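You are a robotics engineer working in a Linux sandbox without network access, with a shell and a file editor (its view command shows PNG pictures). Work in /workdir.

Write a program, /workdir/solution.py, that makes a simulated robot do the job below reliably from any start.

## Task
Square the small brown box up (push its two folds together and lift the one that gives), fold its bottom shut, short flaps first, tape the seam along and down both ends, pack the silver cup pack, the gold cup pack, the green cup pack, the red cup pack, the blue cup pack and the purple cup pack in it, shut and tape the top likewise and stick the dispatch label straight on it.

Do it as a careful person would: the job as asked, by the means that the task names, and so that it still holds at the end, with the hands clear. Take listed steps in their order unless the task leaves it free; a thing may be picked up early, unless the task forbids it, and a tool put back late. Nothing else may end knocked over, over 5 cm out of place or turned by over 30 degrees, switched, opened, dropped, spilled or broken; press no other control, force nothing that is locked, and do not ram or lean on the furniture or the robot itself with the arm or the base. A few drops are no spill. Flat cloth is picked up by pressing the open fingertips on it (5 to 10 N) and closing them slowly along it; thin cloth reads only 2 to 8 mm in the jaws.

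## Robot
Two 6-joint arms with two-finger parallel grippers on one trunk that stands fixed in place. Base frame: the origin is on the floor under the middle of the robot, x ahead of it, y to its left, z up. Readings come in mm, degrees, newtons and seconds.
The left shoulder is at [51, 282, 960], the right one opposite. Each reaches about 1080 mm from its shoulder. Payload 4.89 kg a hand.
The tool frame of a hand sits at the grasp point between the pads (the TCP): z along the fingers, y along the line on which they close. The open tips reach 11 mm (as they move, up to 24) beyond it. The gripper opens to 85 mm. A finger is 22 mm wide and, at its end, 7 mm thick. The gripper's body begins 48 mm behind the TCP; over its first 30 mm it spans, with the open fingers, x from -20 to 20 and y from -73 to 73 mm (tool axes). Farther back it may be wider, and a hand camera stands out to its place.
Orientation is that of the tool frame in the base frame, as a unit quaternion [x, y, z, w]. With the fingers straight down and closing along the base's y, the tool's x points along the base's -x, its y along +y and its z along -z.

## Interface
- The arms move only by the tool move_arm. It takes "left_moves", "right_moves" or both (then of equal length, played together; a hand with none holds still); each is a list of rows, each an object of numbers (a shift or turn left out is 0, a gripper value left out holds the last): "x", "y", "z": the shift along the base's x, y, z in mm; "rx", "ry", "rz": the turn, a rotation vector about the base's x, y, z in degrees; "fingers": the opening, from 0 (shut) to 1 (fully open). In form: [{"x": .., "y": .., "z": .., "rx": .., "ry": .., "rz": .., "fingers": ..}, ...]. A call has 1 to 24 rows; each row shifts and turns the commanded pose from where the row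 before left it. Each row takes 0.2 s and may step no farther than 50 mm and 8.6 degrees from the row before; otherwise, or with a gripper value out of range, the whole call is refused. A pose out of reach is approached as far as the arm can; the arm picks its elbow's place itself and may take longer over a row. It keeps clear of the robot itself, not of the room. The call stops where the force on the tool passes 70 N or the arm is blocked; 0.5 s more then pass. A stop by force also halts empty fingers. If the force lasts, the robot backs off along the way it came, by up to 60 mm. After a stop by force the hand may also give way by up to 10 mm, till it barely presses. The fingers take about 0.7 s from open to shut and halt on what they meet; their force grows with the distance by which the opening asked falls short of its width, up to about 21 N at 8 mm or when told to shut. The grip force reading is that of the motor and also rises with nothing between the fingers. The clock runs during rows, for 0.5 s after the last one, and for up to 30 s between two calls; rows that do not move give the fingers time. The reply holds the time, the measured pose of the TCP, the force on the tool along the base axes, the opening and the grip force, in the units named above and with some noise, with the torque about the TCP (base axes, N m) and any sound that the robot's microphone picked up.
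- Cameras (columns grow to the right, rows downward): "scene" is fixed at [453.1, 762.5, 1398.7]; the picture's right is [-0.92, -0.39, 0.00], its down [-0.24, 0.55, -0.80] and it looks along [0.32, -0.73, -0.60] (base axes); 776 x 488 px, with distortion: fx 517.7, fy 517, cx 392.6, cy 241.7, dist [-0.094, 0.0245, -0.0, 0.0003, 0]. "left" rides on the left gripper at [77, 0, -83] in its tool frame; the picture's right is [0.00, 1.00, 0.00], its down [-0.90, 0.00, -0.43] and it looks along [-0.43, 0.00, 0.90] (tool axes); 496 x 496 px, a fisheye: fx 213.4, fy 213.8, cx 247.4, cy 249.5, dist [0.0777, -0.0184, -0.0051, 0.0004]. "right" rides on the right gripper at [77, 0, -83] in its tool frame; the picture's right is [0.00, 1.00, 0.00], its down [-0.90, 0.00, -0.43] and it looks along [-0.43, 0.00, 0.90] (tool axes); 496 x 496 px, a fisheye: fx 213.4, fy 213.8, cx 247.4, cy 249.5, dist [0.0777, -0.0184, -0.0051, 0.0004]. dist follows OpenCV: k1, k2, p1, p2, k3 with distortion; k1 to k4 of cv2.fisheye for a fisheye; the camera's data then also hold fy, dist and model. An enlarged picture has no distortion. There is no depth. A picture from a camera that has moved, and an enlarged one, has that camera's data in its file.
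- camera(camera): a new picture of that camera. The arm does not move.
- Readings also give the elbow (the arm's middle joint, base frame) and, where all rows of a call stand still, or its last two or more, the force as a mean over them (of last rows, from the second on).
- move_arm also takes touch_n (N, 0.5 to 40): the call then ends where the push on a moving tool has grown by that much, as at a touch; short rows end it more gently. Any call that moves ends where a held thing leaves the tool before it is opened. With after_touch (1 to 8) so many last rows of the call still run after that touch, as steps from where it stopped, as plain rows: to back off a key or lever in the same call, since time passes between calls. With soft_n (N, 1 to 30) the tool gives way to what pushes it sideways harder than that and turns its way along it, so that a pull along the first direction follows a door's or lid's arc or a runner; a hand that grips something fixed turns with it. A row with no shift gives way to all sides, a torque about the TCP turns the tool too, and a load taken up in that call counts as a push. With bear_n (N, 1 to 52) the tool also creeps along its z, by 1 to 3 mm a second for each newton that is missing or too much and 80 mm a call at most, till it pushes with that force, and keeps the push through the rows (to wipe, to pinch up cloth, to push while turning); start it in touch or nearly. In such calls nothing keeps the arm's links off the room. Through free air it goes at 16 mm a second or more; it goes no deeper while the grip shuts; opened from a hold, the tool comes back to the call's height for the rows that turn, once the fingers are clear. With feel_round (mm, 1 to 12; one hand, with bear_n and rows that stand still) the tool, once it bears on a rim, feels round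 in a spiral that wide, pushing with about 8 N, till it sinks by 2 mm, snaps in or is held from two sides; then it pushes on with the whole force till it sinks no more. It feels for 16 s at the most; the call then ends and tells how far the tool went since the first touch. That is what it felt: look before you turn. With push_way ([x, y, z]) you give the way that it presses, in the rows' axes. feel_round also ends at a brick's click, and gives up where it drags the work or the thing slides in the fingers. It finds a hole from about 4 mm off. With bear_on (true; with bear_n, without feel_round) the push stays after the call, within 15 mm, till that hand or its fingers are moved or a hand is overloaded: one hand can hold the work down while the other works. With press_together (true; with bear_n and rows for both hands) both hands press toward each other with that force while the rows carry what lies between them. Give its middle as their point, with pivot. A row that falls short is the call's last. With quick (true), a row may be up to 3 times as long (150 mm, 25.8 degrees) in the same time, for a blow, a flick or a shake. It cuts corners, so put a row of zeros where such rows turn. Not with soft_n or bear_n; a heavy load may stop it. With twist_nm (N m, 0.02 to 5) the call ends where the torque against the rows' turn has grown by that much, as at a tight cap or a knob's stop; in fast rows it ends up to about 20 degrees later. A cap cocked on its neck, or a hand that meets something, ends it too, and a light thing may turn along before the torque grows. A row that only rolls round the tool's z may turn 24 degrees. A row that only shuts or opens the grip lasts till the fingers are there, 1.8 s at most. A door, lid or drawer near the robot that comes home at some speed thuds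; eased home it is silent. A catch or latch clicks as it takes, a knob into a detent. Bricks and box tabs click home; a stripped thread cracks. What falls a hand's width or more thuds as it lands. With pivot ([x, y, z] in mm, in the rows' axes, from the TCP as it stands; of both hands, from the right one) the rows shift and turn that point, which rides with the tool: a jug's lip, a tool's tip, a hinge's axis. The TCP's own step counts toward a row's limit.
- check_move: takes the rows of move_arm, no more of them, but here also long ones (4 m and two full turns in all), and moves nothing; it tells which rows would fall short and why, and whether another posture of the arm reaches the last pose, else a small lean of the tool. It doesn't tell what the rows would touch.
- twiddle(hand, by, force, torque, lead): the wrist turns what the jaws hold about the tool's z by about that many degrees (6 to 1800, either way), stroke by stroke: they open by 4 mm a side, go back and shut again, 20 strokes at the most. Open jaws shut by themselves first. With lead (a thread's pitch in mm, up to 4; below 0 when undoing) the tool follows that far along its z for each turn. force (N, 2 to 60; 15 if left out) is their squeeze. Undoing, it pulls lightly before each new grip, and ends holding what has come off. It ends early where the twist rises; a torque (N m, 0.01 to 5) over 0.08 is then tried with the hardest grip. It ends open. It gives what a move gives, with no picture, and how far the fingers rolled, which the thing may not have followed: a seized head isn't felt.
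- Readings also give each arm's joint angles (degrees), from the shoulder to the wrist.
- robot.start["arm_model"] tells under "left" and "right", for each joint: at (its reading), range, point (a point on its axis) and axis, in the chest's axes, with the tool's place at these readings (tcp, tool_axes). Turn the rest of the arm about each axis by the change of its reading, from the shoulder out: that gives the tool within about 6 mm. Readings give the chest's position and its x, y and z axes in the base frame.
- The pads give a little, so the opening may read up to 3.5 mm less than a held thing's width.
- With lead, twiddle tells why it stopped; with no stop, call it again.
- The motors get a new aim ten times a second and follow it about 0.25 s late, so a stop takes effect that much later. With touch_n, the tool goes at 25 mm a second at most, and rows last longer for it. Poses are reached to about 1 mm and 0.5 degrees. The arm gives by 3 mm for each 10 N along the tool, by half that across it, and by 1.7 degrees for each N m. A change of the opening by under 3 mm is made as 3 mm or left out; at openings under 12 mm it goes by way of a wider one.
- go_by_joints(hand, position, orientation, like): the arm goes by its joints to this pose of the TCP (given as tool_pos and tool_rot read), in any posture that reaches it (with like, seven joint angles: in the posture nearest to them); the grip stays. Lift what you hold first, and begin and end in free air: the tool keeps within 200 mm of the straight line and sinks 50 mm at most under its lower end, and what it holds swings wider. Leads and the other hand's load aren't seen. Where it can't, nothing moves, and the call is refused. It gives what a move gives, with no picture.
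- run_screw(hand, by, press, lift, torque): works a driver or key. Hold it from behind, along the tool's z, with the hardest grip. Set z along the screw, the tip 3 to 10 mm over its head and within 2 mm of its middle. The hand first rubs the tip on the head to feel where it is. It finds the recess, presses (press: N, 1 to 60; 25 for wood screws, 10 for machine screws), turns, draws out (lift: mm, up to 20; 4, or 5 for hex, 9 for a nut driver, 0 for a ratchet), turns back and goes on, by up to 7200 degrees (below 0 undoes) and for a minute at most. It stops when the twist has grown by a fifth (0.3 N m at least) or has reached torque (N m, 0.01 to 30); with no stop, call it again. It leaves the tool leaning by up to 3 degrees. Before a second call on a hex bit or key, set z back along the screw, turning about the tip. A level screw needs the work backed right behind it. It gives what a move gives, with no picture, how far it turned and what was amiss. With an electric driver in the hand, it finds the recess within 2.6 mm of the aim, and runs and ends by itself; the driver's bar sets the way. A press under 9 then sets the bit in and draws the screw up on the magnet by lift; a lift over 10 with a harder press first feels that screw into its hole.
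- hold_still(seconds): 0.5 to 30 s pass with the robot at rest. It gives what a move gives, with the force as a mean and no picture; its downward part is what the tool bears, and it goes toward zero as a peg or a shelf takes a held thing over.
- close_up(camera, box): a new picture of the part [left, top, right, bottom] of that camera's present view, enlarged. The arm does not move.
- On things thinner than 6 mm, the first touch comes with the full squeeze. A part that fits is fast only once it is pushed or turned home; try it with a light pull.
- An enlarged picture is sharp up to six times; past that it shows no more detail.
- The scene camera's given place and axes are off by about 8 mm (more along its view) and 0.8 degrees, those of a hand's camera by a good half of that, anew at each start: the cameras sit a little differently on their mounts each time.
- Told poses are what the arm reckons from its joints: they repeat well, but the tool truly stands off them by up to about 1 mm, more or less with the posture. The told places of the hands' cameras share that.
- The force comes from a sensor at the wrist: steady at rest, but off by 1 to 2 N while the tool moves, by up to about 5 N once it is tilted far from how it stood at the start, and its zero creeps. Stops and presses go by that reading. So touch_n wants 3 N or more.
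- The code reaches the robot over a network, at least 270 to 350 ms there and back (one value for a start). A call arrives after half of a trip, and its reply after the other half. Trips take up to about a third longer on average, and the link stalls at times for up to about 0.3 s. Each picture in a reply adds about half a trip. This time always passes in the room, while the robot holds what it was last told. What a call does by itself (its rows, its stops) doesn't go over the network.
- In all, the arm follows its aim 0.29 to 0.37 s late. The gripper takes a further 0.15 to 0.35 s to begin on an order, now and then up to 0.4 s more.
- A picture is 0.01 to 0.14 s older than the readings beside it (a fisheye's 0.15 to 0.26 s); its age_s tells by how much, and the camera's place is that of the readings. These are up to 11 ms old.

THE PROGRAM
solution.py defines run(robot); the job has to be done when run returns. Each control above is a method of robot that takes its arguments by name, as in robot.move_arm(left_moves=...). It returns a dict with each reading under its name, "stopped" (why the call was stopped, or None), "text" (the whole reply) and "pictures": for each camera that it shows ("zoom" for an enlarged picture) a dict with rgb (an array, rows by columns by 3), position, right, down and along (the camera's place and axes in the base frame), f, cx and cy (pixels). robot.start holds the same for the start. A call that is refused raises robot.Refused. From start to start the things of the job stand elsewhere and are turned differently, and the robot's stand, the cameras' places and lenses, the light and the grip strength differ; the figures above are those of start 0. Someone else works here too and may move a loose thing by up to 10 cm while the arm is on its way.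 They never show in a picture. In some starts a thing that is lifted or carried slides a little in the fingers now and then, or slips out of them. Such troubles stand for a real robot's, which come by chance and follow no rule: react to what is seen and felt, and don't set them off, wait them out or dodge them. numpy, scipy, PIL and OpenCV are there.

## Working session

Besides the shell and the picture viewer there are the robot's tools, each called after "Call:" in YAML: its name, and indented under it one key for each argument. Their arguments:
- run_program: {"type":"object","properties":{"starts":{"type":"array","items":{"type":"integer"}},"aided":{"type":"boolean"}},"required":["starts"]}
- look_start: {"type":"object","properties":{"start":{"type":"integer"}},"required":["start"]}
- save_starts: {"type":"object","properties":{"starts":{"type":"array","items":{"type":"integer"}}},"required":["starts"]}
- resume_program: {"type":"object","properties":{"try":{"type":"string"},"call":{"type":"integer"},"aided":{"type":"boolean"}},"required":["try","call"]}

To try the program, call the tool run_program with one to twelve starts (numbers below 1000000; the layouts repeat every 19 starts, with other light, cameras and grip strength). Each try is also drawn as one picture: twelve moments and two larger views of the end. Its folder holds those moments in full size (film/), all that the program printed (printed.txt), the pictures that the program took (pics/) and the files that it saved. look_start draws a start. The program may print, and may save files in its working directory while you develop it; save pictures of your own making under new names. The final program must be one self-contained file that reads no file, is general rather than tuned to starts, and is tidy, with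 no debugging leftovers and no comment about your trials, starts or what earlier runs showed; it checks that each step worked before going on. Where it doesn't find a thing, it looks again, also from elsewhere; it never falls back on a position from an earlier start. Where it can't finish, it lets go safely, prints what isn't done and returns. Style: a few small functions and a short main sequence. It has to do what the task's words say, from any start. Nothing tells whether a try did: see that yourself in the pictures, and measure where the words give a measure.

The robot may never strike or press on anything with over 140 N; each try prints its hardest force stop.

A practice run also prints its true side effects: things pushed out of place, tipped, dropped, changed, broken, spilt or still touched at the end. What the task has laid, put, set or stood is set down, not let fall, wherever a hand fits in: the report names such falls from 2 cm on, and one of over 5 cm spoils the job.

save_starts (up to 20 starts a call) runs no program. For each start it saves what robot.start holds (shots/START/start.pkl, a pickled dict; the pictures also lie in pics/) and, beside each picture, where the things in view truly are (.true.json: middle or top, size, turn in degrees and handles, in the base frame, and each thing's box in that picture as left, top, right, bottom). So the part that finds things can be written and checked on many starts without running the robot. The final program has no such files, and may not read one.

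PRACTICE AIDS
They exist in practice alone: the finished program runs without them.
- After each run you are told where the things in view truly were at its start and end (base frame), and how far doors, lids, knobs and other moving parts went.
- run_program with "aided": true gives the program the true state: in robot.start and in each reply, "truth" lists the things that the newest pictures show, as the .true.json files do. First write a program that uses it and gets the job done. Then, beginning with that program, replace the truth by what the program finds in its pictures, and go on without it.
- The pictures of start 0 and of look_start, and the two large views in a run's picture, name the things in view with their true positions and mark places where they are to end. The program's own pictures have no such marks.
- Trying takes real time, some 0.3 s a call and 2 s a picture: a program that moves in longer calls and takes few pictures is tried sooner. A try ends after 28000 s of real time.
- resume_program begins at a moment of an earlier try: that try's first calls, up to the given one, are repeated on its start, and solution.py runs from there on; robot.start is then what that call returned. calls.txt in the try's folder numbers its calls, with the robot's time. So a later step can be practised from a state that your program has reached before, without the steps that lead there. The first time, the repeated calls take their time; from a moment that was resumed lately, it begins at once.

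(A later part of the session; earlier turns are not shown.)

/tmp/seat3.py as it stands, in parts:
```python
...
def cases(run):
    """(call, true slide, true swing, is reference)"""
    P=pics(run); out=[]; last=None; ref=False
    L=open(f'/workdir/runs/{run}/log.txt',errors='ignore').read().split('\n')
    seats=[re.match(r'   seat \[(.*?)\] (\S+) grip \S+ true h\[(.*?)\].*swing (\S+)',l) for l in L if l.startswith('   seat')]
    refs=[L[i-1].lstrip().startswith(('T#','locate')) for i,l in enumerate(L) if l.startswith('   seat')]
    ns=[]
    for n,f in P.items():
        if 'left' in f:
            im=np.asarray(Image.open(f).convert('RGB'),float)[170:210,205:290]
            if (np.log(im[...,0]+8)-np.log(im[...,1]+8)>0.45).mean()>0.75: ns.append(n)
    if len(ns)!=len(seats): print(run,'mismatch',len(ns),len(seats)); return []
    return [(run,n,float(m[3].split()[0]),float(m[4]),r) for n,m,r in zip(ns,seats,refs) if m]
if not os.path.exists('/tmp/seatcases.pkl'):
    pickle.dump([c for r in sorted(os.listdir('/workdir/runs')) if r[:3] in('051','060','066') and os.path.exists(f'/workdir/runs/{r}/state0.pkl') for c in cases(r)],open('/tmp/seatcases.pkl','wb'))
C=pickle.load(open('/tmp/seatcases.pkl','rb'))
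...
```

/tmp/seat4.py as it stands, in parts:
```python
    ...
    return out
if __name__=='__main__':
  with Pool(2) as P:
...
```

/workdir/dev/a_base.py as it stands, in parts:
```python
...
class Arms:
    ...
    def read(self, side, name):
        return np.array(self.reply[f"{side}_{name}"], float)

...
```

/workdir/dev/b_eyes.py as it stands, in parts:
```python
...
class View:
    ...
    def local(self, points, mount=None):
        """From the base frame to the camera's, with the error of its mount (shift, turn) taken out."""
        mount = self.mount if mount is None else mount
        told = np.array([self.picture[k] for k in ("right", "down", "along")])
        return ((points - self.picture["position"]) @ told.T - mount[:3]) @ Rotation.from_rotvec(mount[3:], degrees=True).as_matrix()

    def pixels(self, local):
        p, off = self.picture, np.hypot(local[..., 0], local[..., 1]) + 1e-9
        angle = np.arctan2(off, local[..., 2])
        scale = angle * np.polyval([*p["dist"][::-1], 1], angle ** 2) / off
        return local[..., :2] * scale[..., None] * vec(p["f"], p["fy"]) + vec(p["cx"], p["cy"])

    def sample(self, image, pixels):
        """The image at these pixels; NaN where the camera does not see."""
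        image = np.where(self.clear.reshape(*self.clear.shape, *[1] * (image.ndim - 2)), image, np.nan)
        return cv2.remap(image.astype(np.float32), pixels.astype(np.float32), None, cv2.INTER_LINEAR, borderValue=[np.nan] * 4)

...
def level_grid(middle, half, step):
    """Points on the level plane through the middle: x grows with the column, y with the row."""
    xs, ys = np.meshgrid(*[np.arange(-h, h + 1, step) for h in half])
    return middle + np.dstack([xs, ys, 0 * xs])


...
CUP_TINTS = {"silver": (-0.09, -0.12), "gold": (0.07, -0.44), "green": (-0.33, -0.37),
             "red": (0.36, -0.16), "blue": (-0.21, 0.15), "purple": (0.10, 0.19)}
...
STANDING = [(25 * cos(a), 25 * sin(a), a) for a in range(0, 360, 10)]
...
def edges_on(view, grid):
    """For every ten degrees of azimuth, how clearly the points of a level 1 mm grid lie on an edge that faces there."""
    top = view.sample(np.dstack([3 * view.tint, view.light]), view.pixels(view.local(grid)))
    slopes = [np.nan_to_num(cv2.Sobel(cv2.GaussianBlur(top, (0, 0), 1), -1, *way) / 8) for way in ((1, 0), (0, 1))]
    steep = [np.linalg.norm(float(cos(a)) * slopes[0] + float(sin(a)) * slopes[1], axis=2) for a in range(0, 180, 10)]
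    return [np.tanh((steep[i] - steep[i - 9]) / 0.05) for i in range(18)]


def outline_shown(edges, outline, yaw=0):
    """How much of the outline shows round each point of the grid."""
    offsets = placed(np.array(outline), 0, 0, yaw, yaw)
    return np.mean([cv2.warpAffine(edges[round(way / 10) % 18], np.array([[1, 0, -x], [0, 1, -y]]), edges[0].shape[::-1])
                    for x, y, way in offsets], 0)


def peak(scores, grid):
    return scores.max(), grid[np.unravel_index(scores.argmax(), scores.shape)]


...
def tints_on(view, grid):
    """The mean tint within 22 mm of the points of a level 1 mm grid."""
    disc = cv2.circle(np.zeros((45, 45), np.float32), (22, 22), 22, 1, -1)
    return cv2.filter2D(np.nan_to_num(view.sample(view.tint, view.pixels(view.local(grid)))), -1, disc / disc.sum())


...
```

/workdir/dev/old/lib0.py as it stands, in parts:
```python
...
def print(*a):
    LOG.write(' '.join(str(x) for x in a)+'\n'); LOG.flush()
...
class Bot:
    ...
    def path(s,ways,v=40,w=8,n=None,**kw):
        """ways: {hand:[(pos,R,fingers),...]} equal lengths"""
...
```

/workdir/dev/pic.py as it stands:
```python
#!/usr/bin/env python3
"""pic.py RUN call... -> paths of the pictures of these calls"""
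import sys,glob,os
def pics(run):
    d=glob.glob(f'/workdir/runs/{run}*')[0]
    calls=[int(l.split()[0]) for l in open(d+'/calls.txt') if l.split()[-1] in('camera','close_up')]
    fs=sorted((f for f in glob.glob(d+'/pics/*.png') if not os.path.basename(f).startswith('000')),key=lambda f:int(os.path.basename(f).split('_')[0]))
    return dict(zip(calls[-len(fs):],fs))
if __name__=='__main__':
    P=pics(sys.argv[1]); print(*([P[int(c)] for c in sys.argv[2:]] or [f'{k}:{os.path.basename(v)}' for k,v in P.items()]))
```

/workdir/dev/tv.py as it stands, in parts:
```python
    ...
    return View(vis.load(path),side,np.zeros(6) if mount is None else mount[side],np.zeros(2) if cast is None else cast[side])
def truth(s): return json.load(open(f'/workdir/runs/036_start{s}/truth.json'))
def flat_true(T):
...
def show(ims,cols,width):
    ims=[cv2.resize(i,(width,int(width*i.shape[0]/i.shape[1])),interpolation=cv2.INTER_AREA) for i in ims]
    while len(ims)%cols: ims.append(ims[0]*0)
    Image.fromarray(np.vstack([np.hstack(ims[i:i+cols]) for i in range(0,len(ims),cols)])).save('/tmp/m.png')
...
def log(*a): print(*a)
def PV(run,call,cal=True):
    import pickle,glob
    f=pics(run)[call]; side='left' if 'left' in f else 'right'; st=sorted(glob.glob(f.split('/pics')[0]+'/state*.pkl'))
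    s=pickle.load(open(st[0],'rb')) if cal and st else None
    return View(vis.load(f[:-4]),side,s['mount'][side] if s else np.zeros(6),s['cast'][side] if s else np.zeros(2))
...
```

```bash
cd /workdir/dev; cat > /tmp/tints.py <<'E'
from tv import *
import glob,re,os,pickle
from multiprocessing import Pool
def cases(run):
    L=open(f'/workdir/runs/{run}/log.txt',errors='ignore').read().split('\n'); out=[]; seen={}
    for a,b in zip(L,L[1:]):
        m=re.match(r'   cup (\w+) \[(.*?)\] (\S+)',a); t=re.match(r'\s+T#(\d+) (\w+) cup pack \[(.*?)\] \S+ (\d+)',b)
        if m and t and m[1]==t[2] and int(t[4])<5:
            seen[m[1]]=seen.get(m[1],0)+1
            if seen[m[1]]<=2: out.append((run,int(t[1]),m[1],np.array(eval(t[3])),float(m[3]),seen[m[1]]))
    return out
def one(c):
    v=PV(c[0],c[1]); g=level_grid(c[3]+(0,0,29),(36,36),1)
    rim=outline_shown(edges_on(v,g),STANDING); s,p=peak(rim[28:-28,28:-28],g[28:-28,28:-28]); g=level_grid(p,(24,24),1)
    return np.r_[s,tints_on(v,g)[24,24],np.nanmean(v.sample(v.light,v.pixels(v.local(g[8:-8,8:-8]))))]
if __name__=='__main__':
    C=[c for r in sorted(os.listdir('/workdir/runs')) if r[:3] in('051','060','066') and os.path.exists(f'/workdir/runs/{r}/state0.pkl') for c in cases(r)]
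    R=np.array(Pool(2).map(one,C)); pickle.dump((C,R),open('/tmp/tints.pkl','wb')); np.set_printoptions(precision=2)
    for k in CUP_TINTS:
        m=np.array([c[2]==k for c in C]); d=np.linalg.norm(R[m,1:3]-CUP_TINTS[k],axis=1)
        print(k,m.sum(),'rim',np.percentile(R[m,0],[0,5,50]),'tint',R[m,1:3].mean(0),R[m,1:3].std(0),'dist',np.percentile(d,[50,95,100]),'score',np.sort([c[4] for c in C if c[2]==k])[:4],'corr light',np.corrcoef(d,R[m,3])[0,1].round(2))
    for c,r in zip(C,R):
        if c[4]<0.62: print(c[0],c[1],c[2],c[5],c[4],r)
    show([np.asarray(PV('066_start1082',n).picture['rgb']) for n in (258,261,242)],3,400)
E
OMP_NUM_THREADS=1 ./py /tmp/tints.py
```

```text
silver 68 rim [0.87 0.92 0.96] tint [-0.08 -0.11] [0.01 0.01] dist [0.02 0.04 0.04] score [0.35 0.53 0.8  0.81] corr light -0.02
gold 68 rim [0.65 0.98 1.  ] tint [ 0.06 -0.42] [0.02 0.04] dist [0.03 0.1  0.15] score [0.06 0.53 0.61 0.7 ] corr light 0.21
green 68 rim [0.58 0.93 1.  ] tint [-0.33 -0.38] [0.04 0.03] dist [0.02 0.09 0.22] score [-0.19  0.14  0.31  0.48] corr light 0.25
red 66 rim [0.88 0.95 1.  ] tint [ 0.36 -0.16] [0.04 0.01] dist [0.03 0.08 0.1 ] score [0.24 0.42 0.64 0.75] corr light -0.14
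blue 66 rim [0.76 0.85 0.93] tint [-0.21  0.13] [0.02 0.04] dist [0.03 0.08 0.1 ] score [0.2  0.51 0.59 0.59] corr light 0.03
purple 66 rim [0.92 0.93 0.98] tint [0.09 0.18] [0.02 0.03] dist [0.03 0.08 0.11] score [0.65 0.67 0.7  0.73] corr light -0.03
051_start54 286 blue 2 0.51 [ 0.76 -0.18  0.08  4.18]
051_start57 248 green 2 0.48 [ 1.   -0.32 -0.38  4.01]
051_start58 263 red 2 0.42 [ 1.    0.35 -0.17  4.02]
051_start59 223 gold 2 0.53 [ 0.98  0.03 -0.29  4.28]
051_start60 199 silver 1 0.35 [ 0.87 -0.08 -0.08  4.64]
060_start102 299 blue 2 0.59 [ 0.87 -0.18  0.06  4.58]
060_start105 264 green 2 0.14 [ 0.68 -0.3  -0.33  4.08]
060_start108 223 silver 2 0.53 [ 1.   -0.09 -0.11  4.41]
060_start109 323 blue 2 0.59 [ 0.82 -0.2   0.07  4.01]
060_start88 273 green 2 -0.19 [ 0.58 -0.2  -0.31  3.8 ]
066_start1058 308 blue 2 0.61 [ 0.85 -0.2   0.07  4.14]
066_start106 240 gold 2 0.06 [ 0.65  0.01 -0.3   4.24]
066_start1076 351 blue 2 0.2 [ 0.91 -0.17  0.09  3.99]
066_start1081 280 red 2 0.24 [ 1.    0.27 -0.16  3.97]
066_start1082 242 gold 2 0.61 [ 0.97  0.04 -0.32  4.04]
066_start1082 261 green 2 0.31 [ 0.97 -0.16 -0.23  4.38]
066_start1097 310 green 2 0.58 [ 1.   -0.22 -0.28  4.42]
```

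View /tmp/m.png

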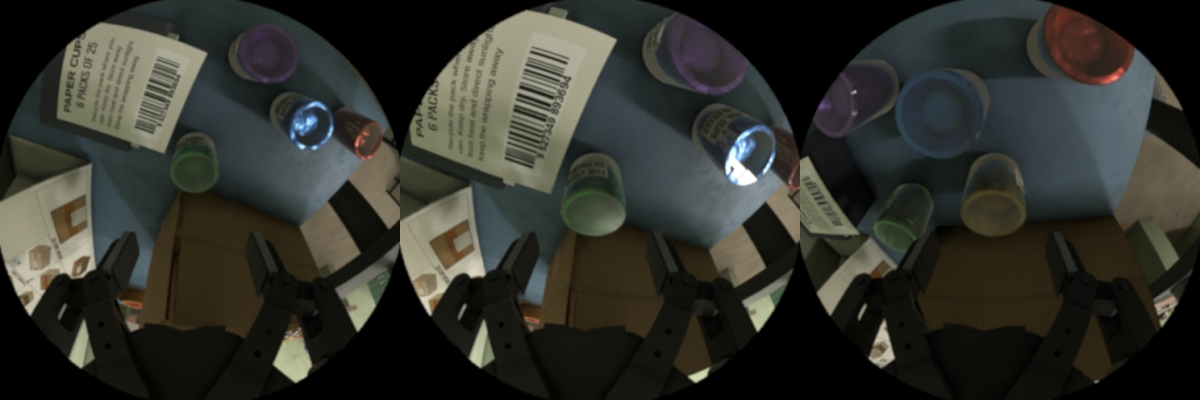

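```bash
cd /workdir/dev; wc -l *.py; cat a_base.py
```

```text
   268 a_base.py
    66 b_aid.py
   244 b_eyes.py
    17 build.py
   138 c_find.py
   820 d_steps.py
    57 dry.py
    10 dry_gun.py
    40 dry_stray.py
    33 e_main.py
    15 ends.py
    11 exp.py
     4 insp.py
    39 kin.py
    15 lay.py
    23 mc.py
    29 mc2.py
    66 mock.py
    16 mont.py
    10 pic.py
    22 stocks.py
    10 strays.py
    34 tv.py
    47 vis.py
  2034 total
"""Squares up a flat carton, tapes its bottom, packs six cup packs, tapes its top and labels it."""
import re
from contextlib import suppress
from functools import partial
from itertools import product

import cv2
import numpy as np
from scipy.optimize import least_squares
from scipy.spatial.transform import Rotation

# Lengths are in mm, angles in degrees. A pose is (TCP position, tool axes, finger opening).
TABLE, BOX_FLOOR = 740.0, 746.0
HALF_LONG, HALF_WIDE, WALL, FLAP, CARD = 130.0, 90.0, 101.0, 90.0, 3.6
CUP_WIDE, CUP_HIGH = 52.0, 68.0
HANDS = ("left", "right")
SHOULDER = {"left": np.array([60, 420, 960]), "right": np.array([60, -420, 960])}
X, Y, UP = np.eye(3)


class Trouble(Exception):
    """A step did not work."""


def require(condition, what):
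    if not condition:
        raise Trouble(what)


# ---------------------------------------------------------------- geometry

def vec(*values):
    return np.array(values, float)


def unit(v):
    return v / np.linalg.norm(v, axis=-1, keepdims=True)


def sin(angle):
    return np.sin(np.radians(angle))


def cos(angle):
    return np.cos(np.radians(angle))


def heading(azimuth):
    return vec(cos(azimuth), sin(azimuth), 0)


def turn(axis, angle):
    return Rotation.from_rotvec(unit(axis) * angle, degrees=True).as_matrix()


def axes(z, x):
    """The frame with this z and with its x as near to the given one as can be."""
    z = unit(z)
    x = unit(x - z * (x @ z))
    return np.column_stack([x, np.cross(z, x), z])


def hand(camera, toward=0, lean=0):
    """Fingers down, the camera at one azimuth, the wrist leaning toward another."""
    return turn(heading(toward + 90), lean) @ axes(-UP, heading(camera))


def to_shoulder(side, pose):
    """From the wrist to the point that the arm swings about."""
    return SHOULDER[side] - (pose[0] - 242 * pose[1][:, 2])


def overreach(side, pose):
    return max(0.0, np.linalg.norm(to_shoulder(side, pose)) - 908)


def within_reach(side, pose):
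    return shifted(pose, unit(to_shoulder(side, pose) * (1, 1, 0)) * overreach(side, pose))


def reaching(side, point, camera):
    """Fingers down, the wrist leaning toward the shoulder where the point is far from it."""
    upright = (point + 50 * UP, hand(camera))
    dx, dy, _ = to_shoulder(side, upright)
    return hand(camera, np.degrees(np.arctan2(dy, dx)), min(30, overreach(side, upright) / 3))


def facing(point, target, camera, opening=1.0):
    """The pose at the point with the fingers toward the target, which the hand's camera then sees well."""
    return point, axes(target - point, heading(camera)), opening


def finger_reach(opening):
    return 11 + 13 * np.sqrt(1 - opening ** 2)


def tip_at(point, R, opening, edge=0):
    """The pose with the fingertips at the point, or with their edge at tool x = edge."""
    return point - R @ vec(edge, 0, finger_reach(opening)), R, opening


def tip_on(point, normal, R, opening):
    """The pose whose fingertips just rest on a plane."""
    rise = 11 * abs(R[:, 0] @ normal) + (7 + 42.5 * opening) * abs(R[:, 1] @ normal)
    return tip_at(point + normal * rise, R, opening)


def shifted(pose, by):
    return (pose[0] + by, *pose[1:])


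def raised(pose, height):
    return shifted(pose, UP * height)


def at_height(pose, z):
    return raised(pose, z - pose[0][2])


def withdrawn(pose, distance):
    return shifted(pose, -pose[1][:, 2] * distance)


def opened(pose, opening):
    return pose[0], pose[1], opening


class Place:
    """A level frame: u along its yaw, n to the left of that, z up."""

    def __init__(self, x, y, z, yaw):
        self.origin, self.yaw = vec(x, y, z), yaw
        self.R = turn(UP, yaw)
        self.u, self.n = self.R[:, 0], self.R[:, 1]

    def at(self, u=0, n=0, z=0):
        return self.origin + self.R @ vec(u, n, z)

    def hand(self, camera, toward=0, lean=0):
        return hand(self.yaw + camera, self.yaw + toward, lean)

    def toward(self, other, share):
        return Place(*(self.origin + share * (other.origin - self.origin)), self.yaw + share * (other.yaw - self.yaw))

    def near(self, other, distance, angle):
        return np.linalg.norm((self.origin - other.origin)[:2]) < distance and abs(self.yaw - other.yaw) < angle

    def discs(self, spots):
        """From (u, n, radius) to (x, y, radius)."""
        return np.array([(*self.at(u, n)[:2], radius) for u, n, radius in spots])

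    def outside(self, half_u, half_n, points):
        """How far the points lie outside a rectangle round this place; below zero within it."""
        out = abs((points[..., :2] - self.origin[:2]) @ self.R[:2, :2]) - (half_u, half_n)
        return np.linalg.norm(np.maximum(out, 0), axis=-1) + np.minimum(out.max(-1), 0)

    def gap(self, half_u, half_n, discs):
        """The room between that rectangle and the nearest of the discs."""
        return (self.outside(half_u, half_n, discs) - discs[:, 2]).min()


# ---------------------------------------------------------------- motion

WORK_AREA = vec(705, 170, 860)
HOME = {"left": facing(vec(600, 400, 1100), WORK_AREA, 165), "right": facing(vec(570, -90, 1100), WORK_AREA, 200)}


class Arms:
    """Moves the two hands through lists of poses, keeps the latest readings and takes pictures."""

    def __init__(self, robot):
        self.robot, self.reply = robot, robot.start
        self.aim = {h: self.pose(h) for h in HANDS}
        self.heard, self.holds = [], dict.fromkeys(HANDS, False)
        self.mount = {h: np.zeros(6) for h in HANDS}
        self.cast = {h: np.zeros(2) for h in HANDS}

    def read(self, side, name):
        return np.array(self.reply[f"{side}_{name}"], float)

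    def pose(self, side):
        return (self.read(side, "tool_pos"), Rotation.from_quat(self.read(side, "tool_rot")).as_matrix(),
                float(np.clip(self.width(side) / 85, 0, 1)))

    def width(self, side):
        return float(self.read(side, "gripper_width"))

    def force(self, side):
        return self.read(side, "contact_force")

    def rest(self, seconds=0.5):
        self.reply = self.robot.hold_still(seconds=seconds)

    def views(self, *sides):
        """Pictures from hands at rest in free air, whose aim is set right at the same time."""
        self.rest()
        self.aim.update({h: opened(self.pose(h), self.aim[h][2]) for h in sides})
        return [View(self.robot.camera(camera=h)["pictures"][h], h, self.mount[h], self.cast[h]) for h in sides]

    def grip(self, opening, *sides):
        """The robot halts the fingers where a thing shifts between them; they are then told again."""
        for _ in range(4):
            self.reply = self.robot.move_arm(**{f"{h}_moves": [{"fingers": float(opening)}] for h in sides})
            if not self.reply["stopped"]:
                break
        self.holds.update({h: opening < self.aim[h][2] for h in sides})
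        self.aim.update({h: opened(self.aim[h], opening) for h in sides})

    def _steps(self, ways, step, swing):
        """Cuts the ways into poses that lie one row apart."""
        last, steps = {h: self.aim[h] for h in ways}, []
        for i in range(max(map(len, ways.values()))):
            goal = {h: way[min(i, len(way) - 1)] for h, way in ways.items()}
            shift = {h: goal[h][0] - last[h][0] for h in ways}
            spin = {h: Rotation.from_matrix(goal[h][1] @ last[h][1].T).as_rotvec() for h in ways}
            size = max(max(np.linalg.norm(shift[h]) / step, np.degrees(np.linalg.norm(spin[h])) / swing) for h in ways)
            for s in np.linspace(0, 1, max(1, int(np.ceil(size - 1e-6))) + 1)[1:]:
                steps.append({h: (last[h][0] + s * shift[h], Rotation.from_rotvec(s * spin[h]).as_matrix() @ last[h][1],
                                  goal[h][2]) for h in ways})
            last = goal
        return steps

    def _rows(self, side, poses):
        rows = []
        for a, b in zip([self.aim[side]] + poses, poses):
            change = np.r_[b[0] - a[0], Rotation.from_matrix(b[1] @ a[1].T).as_rotvec(degrees=True)]
            rows.append(dict(zip(("x", "y", "z", "rx", "ry", "rz"), map(float, change)), fingers=float(b[2])))
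        return rows

    def move(self, step=40, swing=8, touch=None, lost=None, **ways):
        """Follows the ways (left=[pose, ...], right=[...]) and tells whether that ended early.

        It does at a touch (N), and where the robot reports that its load is gone and lost() confirms that."""
        options = {"touch_n": touch} if touch else {}
        steps = self._steps(ways, step, swing)
        while steps:
            batch = steps[:int(np.ceil(len(steps) / np.ceil(len(steps) / 24)))]
            rows = {f"{h}_moves": self._rows(h, [s[h] for s in batch]) for h in ways}
            self.reply = self.robot.move_arm(**rows, **options)
            self.heard += re.findall(r"\w+", self.reply["text"].partition("heard:")[2].partition("\n")[0])
            why = self.reply["stopped"]
            require("out of reach" not in self.reply["text"], "a pose is out of reach")
            if not why:
                self.aim.update(batch[-1])
                steps = steps[len(batch):]
                continue
            self.aim.update({h: opened(self.pose(h), batch[0][h][2]) for h in ways})
            if "as much as was asked" in why:
                return True
            require("left the tool" in why, why)
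            if lost and lost():
                return True
            done = int(why.split("row")[1].split()[0].strip(":"))
            rest = steps[min(done, len(batch)) - 1:]
            steps = self._steps({h: [s[h] for s in rest] for h in ways}, step * 1.1 if step < 40 else step, swing)
        return False

    def both(self, *pairs, sides=HANDS, **how):
        """Like move, through poses that are given as {"left": pose, "right": pose}."""
        return self.move(**{h: [pair[h] for pair in pairs] for h in sides}, **how)

    def rise(self, height, *sides):
        self.move(**{h: [raised(self.aim[h], height)] for h in sides})

    def home(self, *sides, back=0):
        """Straight up, then to where the hands overlook the work."""
        over = {h: within_reach(h, at_height(self.aim[h], max(1040, self.aim[h][0][2]))) for h in sides}
        self.move(**{h: [over[h], shifted(HOME[h], vec(-back, 0, back))] for h in sides})
```

```bash
cd /workdir/dev; cat b_eyes.py c_find.py
```

```text
# ---------------------------------------------------------------- seeing

CARD_TINT = vec(0.17, -0.38)


class View:
    """A hand camera's picture. Its tint is the logarithm of red and of blue over green."""

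    def __init__(self, picture, side, mount, cast):
        self.picture, self.side, self.mount = picture, side, mount
        logs = np.log(cv2.GaussianBlur(np.asarray(picture["rgb"], np.float32), (0, 0), 0.7) + 8)
        self.light = logs.mean(2)
        self.tint = logs[..., ::2] - logs[..., 1:2] - cast.astype(np.float32)
        rows, columns = np.indices(self.light.shape)
        self.clear = (np.hypot(rows - picture["cy"], columns - picture["cx"]) < 240) & (rows < 385)

    def channel(self, colour):
        """Above zero where the picture has that colour."""
        red, blue = self.tint[..., 0], self.tint[..., 1]
        if colour == "white":
            return (self.light - np.maximum(cv2.dilate(self.light, np.ones((31, 31))), 4.7) + 0.3) / 2
        return {"brown": red - blue - 0.38, "red": red + blue / 2 - 0.35}[colour]

    def local(self, points, mount=None):
        """From the base frame to the camera's, with the error of its mount (shift, turn) taken out."""
        mount = self.mount if mount is None else mount
        told = np.array([self.picture[k] for k in ("right", "down", "along")])
        return ((points - self.picture["position"]) @ told.T - mount[:3]) @ Rotation.from_rotvec(mount[3:], degrees=True).as_matrix()

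    def pixels(self, local):
        p, off = self.picture, np.hypot(local[..., 0], local[..., 1]) + 1e-9
        angle = np.arctan2(off, local[..., 2])
        scale = angle * np.polyval([*p["dist"][::-1], 1], angle ** 2) / off
        return local[..., :2] * scale[..., None] * vec(p["f"], p["fy"]) + vec(p["cx"], p["cy"])

    def sample(self, image, pixels):
        """The image at these pixels; NaN where the camera does not see."""
        image = np.where(self.clear.reshape(*self.clear.shape, *[1] * (image.ndim - 2)), image, np.nan)
        return cv2.remap(image.astype(np.float32), pixels.astype(np.float32), None, cv2.INTER_LINEAR, borderValue=[np.nan] * 4)

    def outline(self, corners):
        """Points round the outline of a convex solid, as blends of its corners, with the outward ways in the picture."""
        flat = corners @ axes(unit(corners).mean(0), X)
        ring = cv2.convexHull((flat[:, :2] / flat[:, 2:]).astype(np.float32), returnPoints=False)[:, 0]
        ends, blends, onward = np.eye(len(corners)), [], []
        for a, b in zip(ring, np.roll(ring, -1)):
            count = max(1, int(np.linalg.norm(self.pixels(corners[a]) - self.pixels(corners[b])) / 4))
            mixes = [(count - i - 0.5) * ends[a] + (i + 0.5) * ends[b] for i in range(count)] / np.linalg.norm(corners, axis=1)
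            blends += list(mixes / mixes.sum(1, keepdims=True))
            onward += [unit(corners[b] - corners[a])] * count
        points = np.array(blends) @ corners
        along = unit(self.pixels(points + onward) - self.pixels(points))
        return np.array(blends), np.column_stack([along[:, 1], -along[:, 0]])

    def border(self, corners, colour, reach):
        """Where the colour ends within reach (pixels) of the outline, and how much of the outline is in view."""
        blends, outward = self.outline(corners)
        start, offsets = self.pixels(blends @ corners), np.arange(-reach - 3, reach + 3.1, 0.5)
        lines = self.sample(self.channel(colour), start[:, None] + offsets[:, None] * outward[:, None])
        inside = np.clip(0.5 + 8 * lines, 0, 1)
        fall = np.nan_to_num((lines[:, 4:-8] - lines[:, 8:-4]) * inside[:, :-12] * (1 - inside[:, 12:]))
        fall = np.maximum(fall, 0) * (1 - 0.5 * (offsets[6:-6] / reach) ** 2)
        peak = np.maximum(fall - 0.7 * fall.max(1, keepdims=True), 1e-9)
        peak *= abs(offsets[6:-6] - offsets[6:-6][fall.argmax(1), None]) < 2
        offset, found = peak @ offsets[6:-6] / peak.sum(1), fall.max(1) > 0.04
        seen = np.isfinite(lines[:, len(offsets) // 2]).sum()
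        return blends[found], (start + offset[:, None] * outward)[found], outward[found], seen


def fit(views, model, start, spread, colour, reaches=(30, 20, 12, 6, 3, 3)):
    """Varies the values till the solids of model(view, values) fill the colour's patch in all views.

    Gives the values and the share of the outline that lies on the patch's border."""
    start, spread, values = vec(*start), vec(*spread), vec(*start)
    for reach in reaches:
        borders = [[v.border(solid, colour, reach) for solid in model(v, values)] for v in views]

        def misses(trial):
            return np.concatenate([((v.pixels(blends @ solid) - pixels) * outward).sum(1)
                                   for v, found in zip(views, borders)
                                   for solid, (blends, pixels, outward, _) in zip(model(v, trial), found)])

        def costs(change):
            miss = misses(values + change) / (reach / 4)
            return np.r_[np.sign(miss) * np.sqrt(np.log1p(miss ** 2)) / 2, (values + change - start) / spread]

        values = values + least_squares(costs, 0 * values, x_scale=spread, max_nfev=15).x
    seen = sum(border[3] for found in borders for border in found)
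    return values, (abs(misses(values)) < 2).sum() / max(seen, 30)


def level_grid(middle, half, step):
    """Points on the level plane through the middle: x grows with the column, y with the row."""
    xs, ys = np.meshgrid(*[np.arange(-h, h + 1, step) for h in half])
    return middle + np.dstack([xs, ys, 0 * xs])


def placed(solid, x, y, z, yaw):
    return solid @ turn(UP, yaw).T + vec(x, y, z)


def search(view, solids, colour, middle, half, yaws, step=4):
    """The (x, y, yaw) near the middle at which the solids, seen from above, best match a patch of the colour."""
    size = int(np.abs(np.vstack(solids)[:, :2]).max() * 1.25 / step) + 6
    grid = level_grid(middle + np.vstack(solids)[:, 2].max() * UP, np.add(half, size * step), step)
    patch = view.sample(view.channel(colour), view.pixels(view.local(grid)))
    patch, best = np.nan_to_num(np.clip(8 * patch, -1, 1)), []
    for yaw in yaws:
        shape = np.zeros((2 * size + 1, 2 * size + 1), np.float32)
        for solid in solids:
            cv2.fillConvexPoly(shape, cv2.convexHull(np.int32(placed(solid, 0, 0, 0, yaw)[:, :2] / step + size + 0.5)), 1)
        band = cv2.dilate(shape, np.ones((9, 9))) - shape
        match = cv2.matchTemplate(patch, shape / shape.sum() - band / band.sum(), cv2.TM_CCORR)
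        row, column = np.unravel_index(match.argmax(), match.shape)
        best.append((match.max(), *grid[row + size, column + size, :2], yaw))
    return max(best)[1:]


def locate(views, solids, colour, guess, half, swing, least=0.6):
    """The place of a thing that lies within half (x, y) and swing (yaw) of the guess, or None."""
    z = guess.origin[2]
    rough = search(views[0], solids, colour, guess.origin, half, guess.yaw + np.arange(-swing, swing + 1, 5))
    (x, y, yaw), share = fit(views, lambda v, q: [v.local(placed(s, q[0], q[1], z, q[2])) for s in solids],
                             rough, (50, 50, 20), colour, (12, 6, 3, 3))
    log("   locate", colour, vec(x, y, yaw), round(share, 2))  # dev
    return Place(x, y, z, yaw) if share > least else None


def block(us, ns, zs):
    return np.array([(u, n, z) for u in us for n in ns for z in zs], float)


def rounded_block(low, high, radius):
    insets = [(0, 1, 1), (1, 0, 1), (1, 1, 0), (0.3, 0.3, 1), (0.3, 1, 0.3), (1, 0.3, 0.3)]
    return np.vstack([block(*zip(low + radius * vec(*inset), high - radius * vec(*inset))) for inset in insets])


FLAT_BOX = np.vstack([block([-218], [-141.5, 141.5], [0, 14]), block([218], [-141.5, 141.5], [0, 4])])
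HANDLE = rounded_block(vec(-59, -10.7, -18), vec(72.5, 10.7, 15), 5)
HUB = np.array([vec(130.3, 26.8, 23) + 36.7 * heading(a) for a in range(0, 360, 15)])
LABEL = block([-59.5, 59.5], [-46.5, 46.5], [-2])


def lying_shape(wall_angle):
    bottom = block([-HALF_LONG - 2, HALF_LONG + 2], [-141, 141], [0])
    return np.vstack([bottom, bottom + vec(-180 * cos(wall_angle), 0, 180 * sin(wall_angle) + 2 * CARD)])


def standing_shape(height):
    return block([-HALF_LONG - 2, HALF_LONG + 2], [-HALF_WIDE - CARD, HALF_WIDE + CARD], [0, height])


def locate_box(views, shape, guess, size):
    """The place of the box with this shape near the guess, and the size that fits it, or (None, None)."""
    for shift in (0, 0), (70, 0), (-70, 0), (0, 70), (0, -70):
        start = (*(guess.origin[:2] + shift), guess.yaw, size)
        (x, y, yaw, seen), share = fit(views, lambda v, q: [v.local(placed(shape(q[3]), q[0], q[1], TABLE, q[2]))],
                                       start, (50, 50, 20, 30), "brown")
        log("   box", shape.__name__, vec(x, y, yaw, seen), round(share, 2))  # dev
        if share > 0.5:
            return Place(x, y, guess.origin[2], yaw), seen
    return None, None


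CUP_TINTS = {"silver": (-0.09, -0.12), "gold": (0.07, -0.44), "green": (-0.33, -0.37),
             "red": (0.36, -0.16), "blue": (-0.21, 0.15), "purple": (0.10, 0.19)}
RIM_HIGH, WAIST_HIGH = 63, 48
# A cup pack's outline from above, as (x, y, azimuth that it faces there): standing, and lying with its rim toward x.
STANDING = [(25 * cos(a), 25 * sin(a), a) for a in range(0, 360, 10)]
LYING = ([(x, y, 90) for x in range(-18, 31, 6) for y in (-26, 26)] + [(34, y, 0) for y in range(-18, 19, 9)]
         + [(-34, y, 0) for y in (-10, 0, 10)] + [(-28, 21, 130), (-25, 23.5, 130), (-28, -21, 50), (-25, -23.5, 50)])


def edges_on(view, grid):
    """For every ten degrees of azimuth, how clearly the points of a level 1 mm grid lie on an edge that faces there."""
    top = view.sample(np.dstack([3 * view.tint, view.light]), view.pixels(view.local(grid)))
    slopes = [np.nan_to_num(cv2.Sobel(cv2.GaussianBlur(top, (0, 0), 1), -1, *way) / 8) for way in ((1, 0), (0, 1))]
    steep = [np.linalg.norm(float(cos(a)) * slopes[0] + float(sin(a)) * slopes[1], axis=2) for a in range(0, 180, 10)]
    return [np.tanh((steep[i] - steep[i - 9]) / 0.05) for i in range(18)]


def outline_shown(edges, outline, yaw=0):
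    """How much of the outline shows round each point of the grid."""
    offsets = placed(np.array(outline), 0, 0, yaw, yaw)
    return np.mean([cv2.warpAffine(edges[round(way / 10) % 18], np.array([[1, 0, -x], [0, 1, -y]]), edges[0].shape[::-1])
                    for x, y, way in offsets], 0)


def peak(scores, grid):
    return scores.max(), grid[np.unravel_index(scores.argmax(), scores.shape)]


def rim_shown(view, foot, within):
    """How well a pack is seen to stand within so many mm of the foot."""
    grid = level_grid(foot + RIM_HIGH * UP, (30 + within, 30 + within), 1)
    return outline_shown(edges_on(view, grid), STANDING)[30:-30, 30:-30].max()


def agreed(scores):
    """What the two best views say, give or take 3 mm."""
    return np.sort([cv2.dilate(score, np.ones((7, 7))) + score / 99 for score in scores], 0)[-2:].mean(0)


def tints_on(view, grid):
    """The mean tint within 22 mm of the points of a level 1 mm grid."""
    disc = cv2.circle(np.zeros((45, 45), np.float32), (22, 22), 22, 1, -1)
    return cv2.filter2D(np.nan_to_num(view.sample(view.tint, view.pixels(view.local(grid)))), -1, disc / disc.sum())


def locate_cups(views, colours, middle=vec(800, -130, TABLE), half=(270, 230)):
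    """The feet of those upright cup packs that stand on the middle's level, within half (x, y) of it."""
    grid, feet = level_grid(middle + RIM_HIGH * UP, np.add(half, 30), 1), {}
    rims, tints = [outline_shown(edges_on(v, grid), STANDING) for v in views], [tints_on(v, grid) for v in views]
    for colour in colours:
        score, top = peak(agreed(rims - 3 * np.linalg.norm(np.subtract(tints, CUP_TINTS[colour]), axis=3)), grid)
        log("   cup", colour, top, round(score, 2))  # dev
        if score > 0.52:
            feet[colour] = top - RIM_HIGH * UP
    return feet


class Stray(Place):
    """The middle of a pack that has fallen. It lies with its rim toward the yaw, or stands on either end."""

    def __init__(self, x, y, floor, yaw, lies, score=1):
        super().__init__(x, y, floor + (CUP_WIDE if lies else CUP_HIGH) / 2, yaw)
        self.lies, self.score = lies, score


def locate_strays(views, bench, middle, half):
    """What looks like fallen packs of any colour near the middle, in the box or beside it, where there is room for one.

    The straight edges of card look like those of a lying pack, so card's colour counts against that."""
    found, floor = [], bench.floor(middle)
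    for lies, outline, height in ((True, LYING, CUP_WIDE / 2), (False, STANDING, WAIST_HIGH)):
        grid = level_grid(vec(*middle[:2], floor + height), np.add(half, 40), 1)
        edges, free = [edges_on(view, grid) for view in views], bench.room(grid, bench.in_box(middle)) > 16
        card = lies * np.maximum(0, np.min([tints_on(view, grid) @ (1, -1) for view in views], 0) - 0.4)
        for yaw in range(0, 360, 10) if lies else [0]:
            score, (x, y, _) = peak((agreed([outline_shown(e, outline, yaw) for e in edges]) - 2 * card) * free, grid)
            found.append(Stray(x, y, floor, yaw, lies, score))
    return found


# ---------------------------------------------------------------- finding the things

FLAT_AREA, GUN_AREA, LABEL_AREA = Place(750, 200, TABLE, 90), Place(720, 590, TABLE + 29, -10), Place(1000, -120, TABLE + 75, 0)
GUN_LOOKS = [facing(vec(*at), vec(790, 570, TABLE), camera)
             for *at, camera in ((690, 560, 1040, 180), (650, 660, 1080, 200), (720, 460, 1080, 150))]
LABEL_LOOKS = [facing(vec(*at), LABEL_AREA.origin, camera)
               for *at, camera in ((830, -140, 1000, 180), (780, -220, 1040, 220), (780, -60, 1040, 160))]
CUP_LOOKS = [facing(vec(*at), vec(x, -150, TABLE), camera)
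             for *at, x, camera in ((700, -160, 1030, 760, 200), (820, -170, 1020, 900, 180), (740, -200, 1030, 790, 270))]
FLAT_LOOKS = {side: [facing(vec(*at), FLAT_AREA.origin, camera) for *at, camera in looks] for side, looks in (
    ("left", ((740, 300, 1030, 90), (680, 260, 1030, 180), (760, 220, 1030, 270))),
    ("right", ((660, -20, 1020, 120), (620, 20, 1020, 210), (640, 80, 1020, 300))))}


def look_from(arms, side, poses):
    for pose in poses:
        arms.move(**{side: [pose]})
        yield arms.views(side)[0]


def learn_cast(arms, views, points):
    """Takes each camera's colour cast from those of the points that are browner than most, which lie on the card."""
    for side in HANDS:
        own = [v for v in views if v.side == side]
        tints = np.vstack([v.sample(v.tint, v.pixels(v.local(points))).reshape(-1, 2) for v in own])
        brown = tints @ (1, -1)
        more = np.median(tints[brown > np.nanpercentile(brown, 80) - 0.1], 0) - CARD_TINT
        arms.cast[side] = arms.cast[side] + more
        for view in own:
            view.tint -= more.astype(np.float32)


def calibrate(arms):
    """Sees the flat box from all round with each hand, and so learns how the cameras sit and how they tint."""
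    for _ in range(3):
        arms.home(*HANDS)
        views = list(look_from(arms, "right", FLAT_LOOKS["right"]))
        arms.home("right")
        views += look_from(arms, "left", FLAT_LOOKS["left"])
        arms.home("left")
        learn_cast(arms, views, level_grid(FLAT_AREA.origin, (150, 200), 10))
        rough = search(views[4], [FLAT_BOX], "brown", FLAT_AREA.origin, (170, 220), range(50, 131, 5))
        found, share = fit(views, lambda v, q: [v.local(placed(FLAT_BOX, q[0], q[1], TABLE, q[2]),
                                                        q[3:9] if v.side == "left" else q[9:])],
                           (*rough, *[0] * 12), (100, 100, 30) + (4, 4, 4, 0.4, 0.4, 0.4) * 2, "brown")
        log("   calibrated", found, round(share, 2))  # dev
        if share > 0.75:
            break
    require(share > 0.75, "the flat box is not to be seen")
    arms.mount = {"left": found[3:9], "right": found[9:]}


def find_thing(arms, side, looks, name, *how):
    for view in look_from(arms, side, looks):
        place = locate([view], *how)
        if place:
            return place
    raise Trouble(f"the {name} is not to be seen")


def find_flat_box(arms):
    return find_thing(arms, "left", [FLAT_LOOKS["left"][1], HOME["left"]], "flat box",
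                      [FLAT_BOX], "brown", FLAT_AREA, (170, 220), 40)


def find_gun(arms):
    return find_thing(arms, "left", GUN_LOOKS, "tape gun", [HANDLE, HUB], "red", GUN_AREA, (200, 220), 60)


def find_label(arms):
    return find_thing(arms, "right", LABEL_LOOKS, "label", [LABEL], "white", LABEL_AREA, (130, 170), 50)


def find_box(arms, shape, guess, size, sides=HANDS):
    """Looks from the hands' waiting places and, failing that, from farther off."""
    for back in (0, 70):
        arms.home(*sides, back=back)
        box, seen = locate_box(arms.views(*sides), shape, guess, size)
        truth(arms, "box")  # dev
        if box:
            break
    return box, seen


def find_standing_box(arms, guess, top, trouble, sides=HANDS):
    """The box, which has to reach up to top above its flaps' hinges."""
    height = guess.origin[2] - TABLE + top
    box, seen = find_box(arms, standing_shape, guess, height, sides)
    require(box and abs(seen - height) < 12, trouble)
    return box


class Bench:
    """Where the things are."""

    def __init__(self, arms):
        calibrate(arms)
        self.gun, self.label = find_gun(arms), find_label(arms)
        self.box, self.wall_angle, self.cups, self.packed, self.strays = None, None, {}, {}, []
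        self.look_at_cups(arms)

    def look_at_cups(self, arms):
        """Someone may have moved one since the last look."""
        for height in (0, 50):
            seen = locate_cups(list(look_from(arms, "right", [raised(pose, height) for pose in CUP_LOOKS])), CUP_TINTS)
            self.cups.update(seen)
            if len(seen) == len(CUP_TINTS):
                break
        arms.home("right")

    def things(self):
        """Discs that cover the tape gun, the label's feeder and the cup packs."""
        gun = [(u, 0, 18) for u in (-45, -15, 15, 45)] + [(80, 10, 30), (129, 25, 58), (190, -15, 30), (235, -32, 18)]
        feeder = [(u, n, 38) for u in (-3, 57) for n in (-30, 30)]
        cups = [(*foot[:2], CUP_WIDE / 2) for foot in (*self.cups.values(), *self.packed.values())]
        strays = [stray.discs([(-8, 0, 27), (12, 0, 29)]) for stray in self.strays]
        return np.vstack([self.gun.discs(gun), self.label.discs(feeder), *cups, *strays])

    def in_box(self, point):
        return self.box.outside(HALF_LONG, HALF_WIDE, point) < 0

    def floor(self, point):
        return BOX_FLOOR if self.in_box(point) else TABLE

    def room(self, points, in_box=False, taken=UP):
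        """The level room round points in the open box or beside it, apart from a pack that is taken at that point."""
        walls = self.box.outside(HALF_LONG + 2, HALF_WIDE + 2, points) * (-1 if in_box else 1) - 2
        things = np.min([np.linalg.norm(points[..., :2] - (x, y), axis=-1) - radius for x, y, radius in self.things()
                         if np.linalg.norm(taken[:2] - (x, y)) > 14], 0)
        heights = points[..., 2] - TABLE
        return np.minimum(np.where(heights < WALL + FLAP + 10, walls, 99), np.where(heights < CUP_HIGH + 10, things, 99))

    def room_for_box(self, x, y, z, yaw, margin):
        """That place, or as far to the left of it as the cup packs make it necessary."""
        places = [Place(x, y + shift, z, yaw) for shift in range(0, 61, 5)]
        return max(places, key=lambda place: min(margin, place.gap(HALF_LONG + CARD, HALF_WIDE + CARD, self.things())))
```

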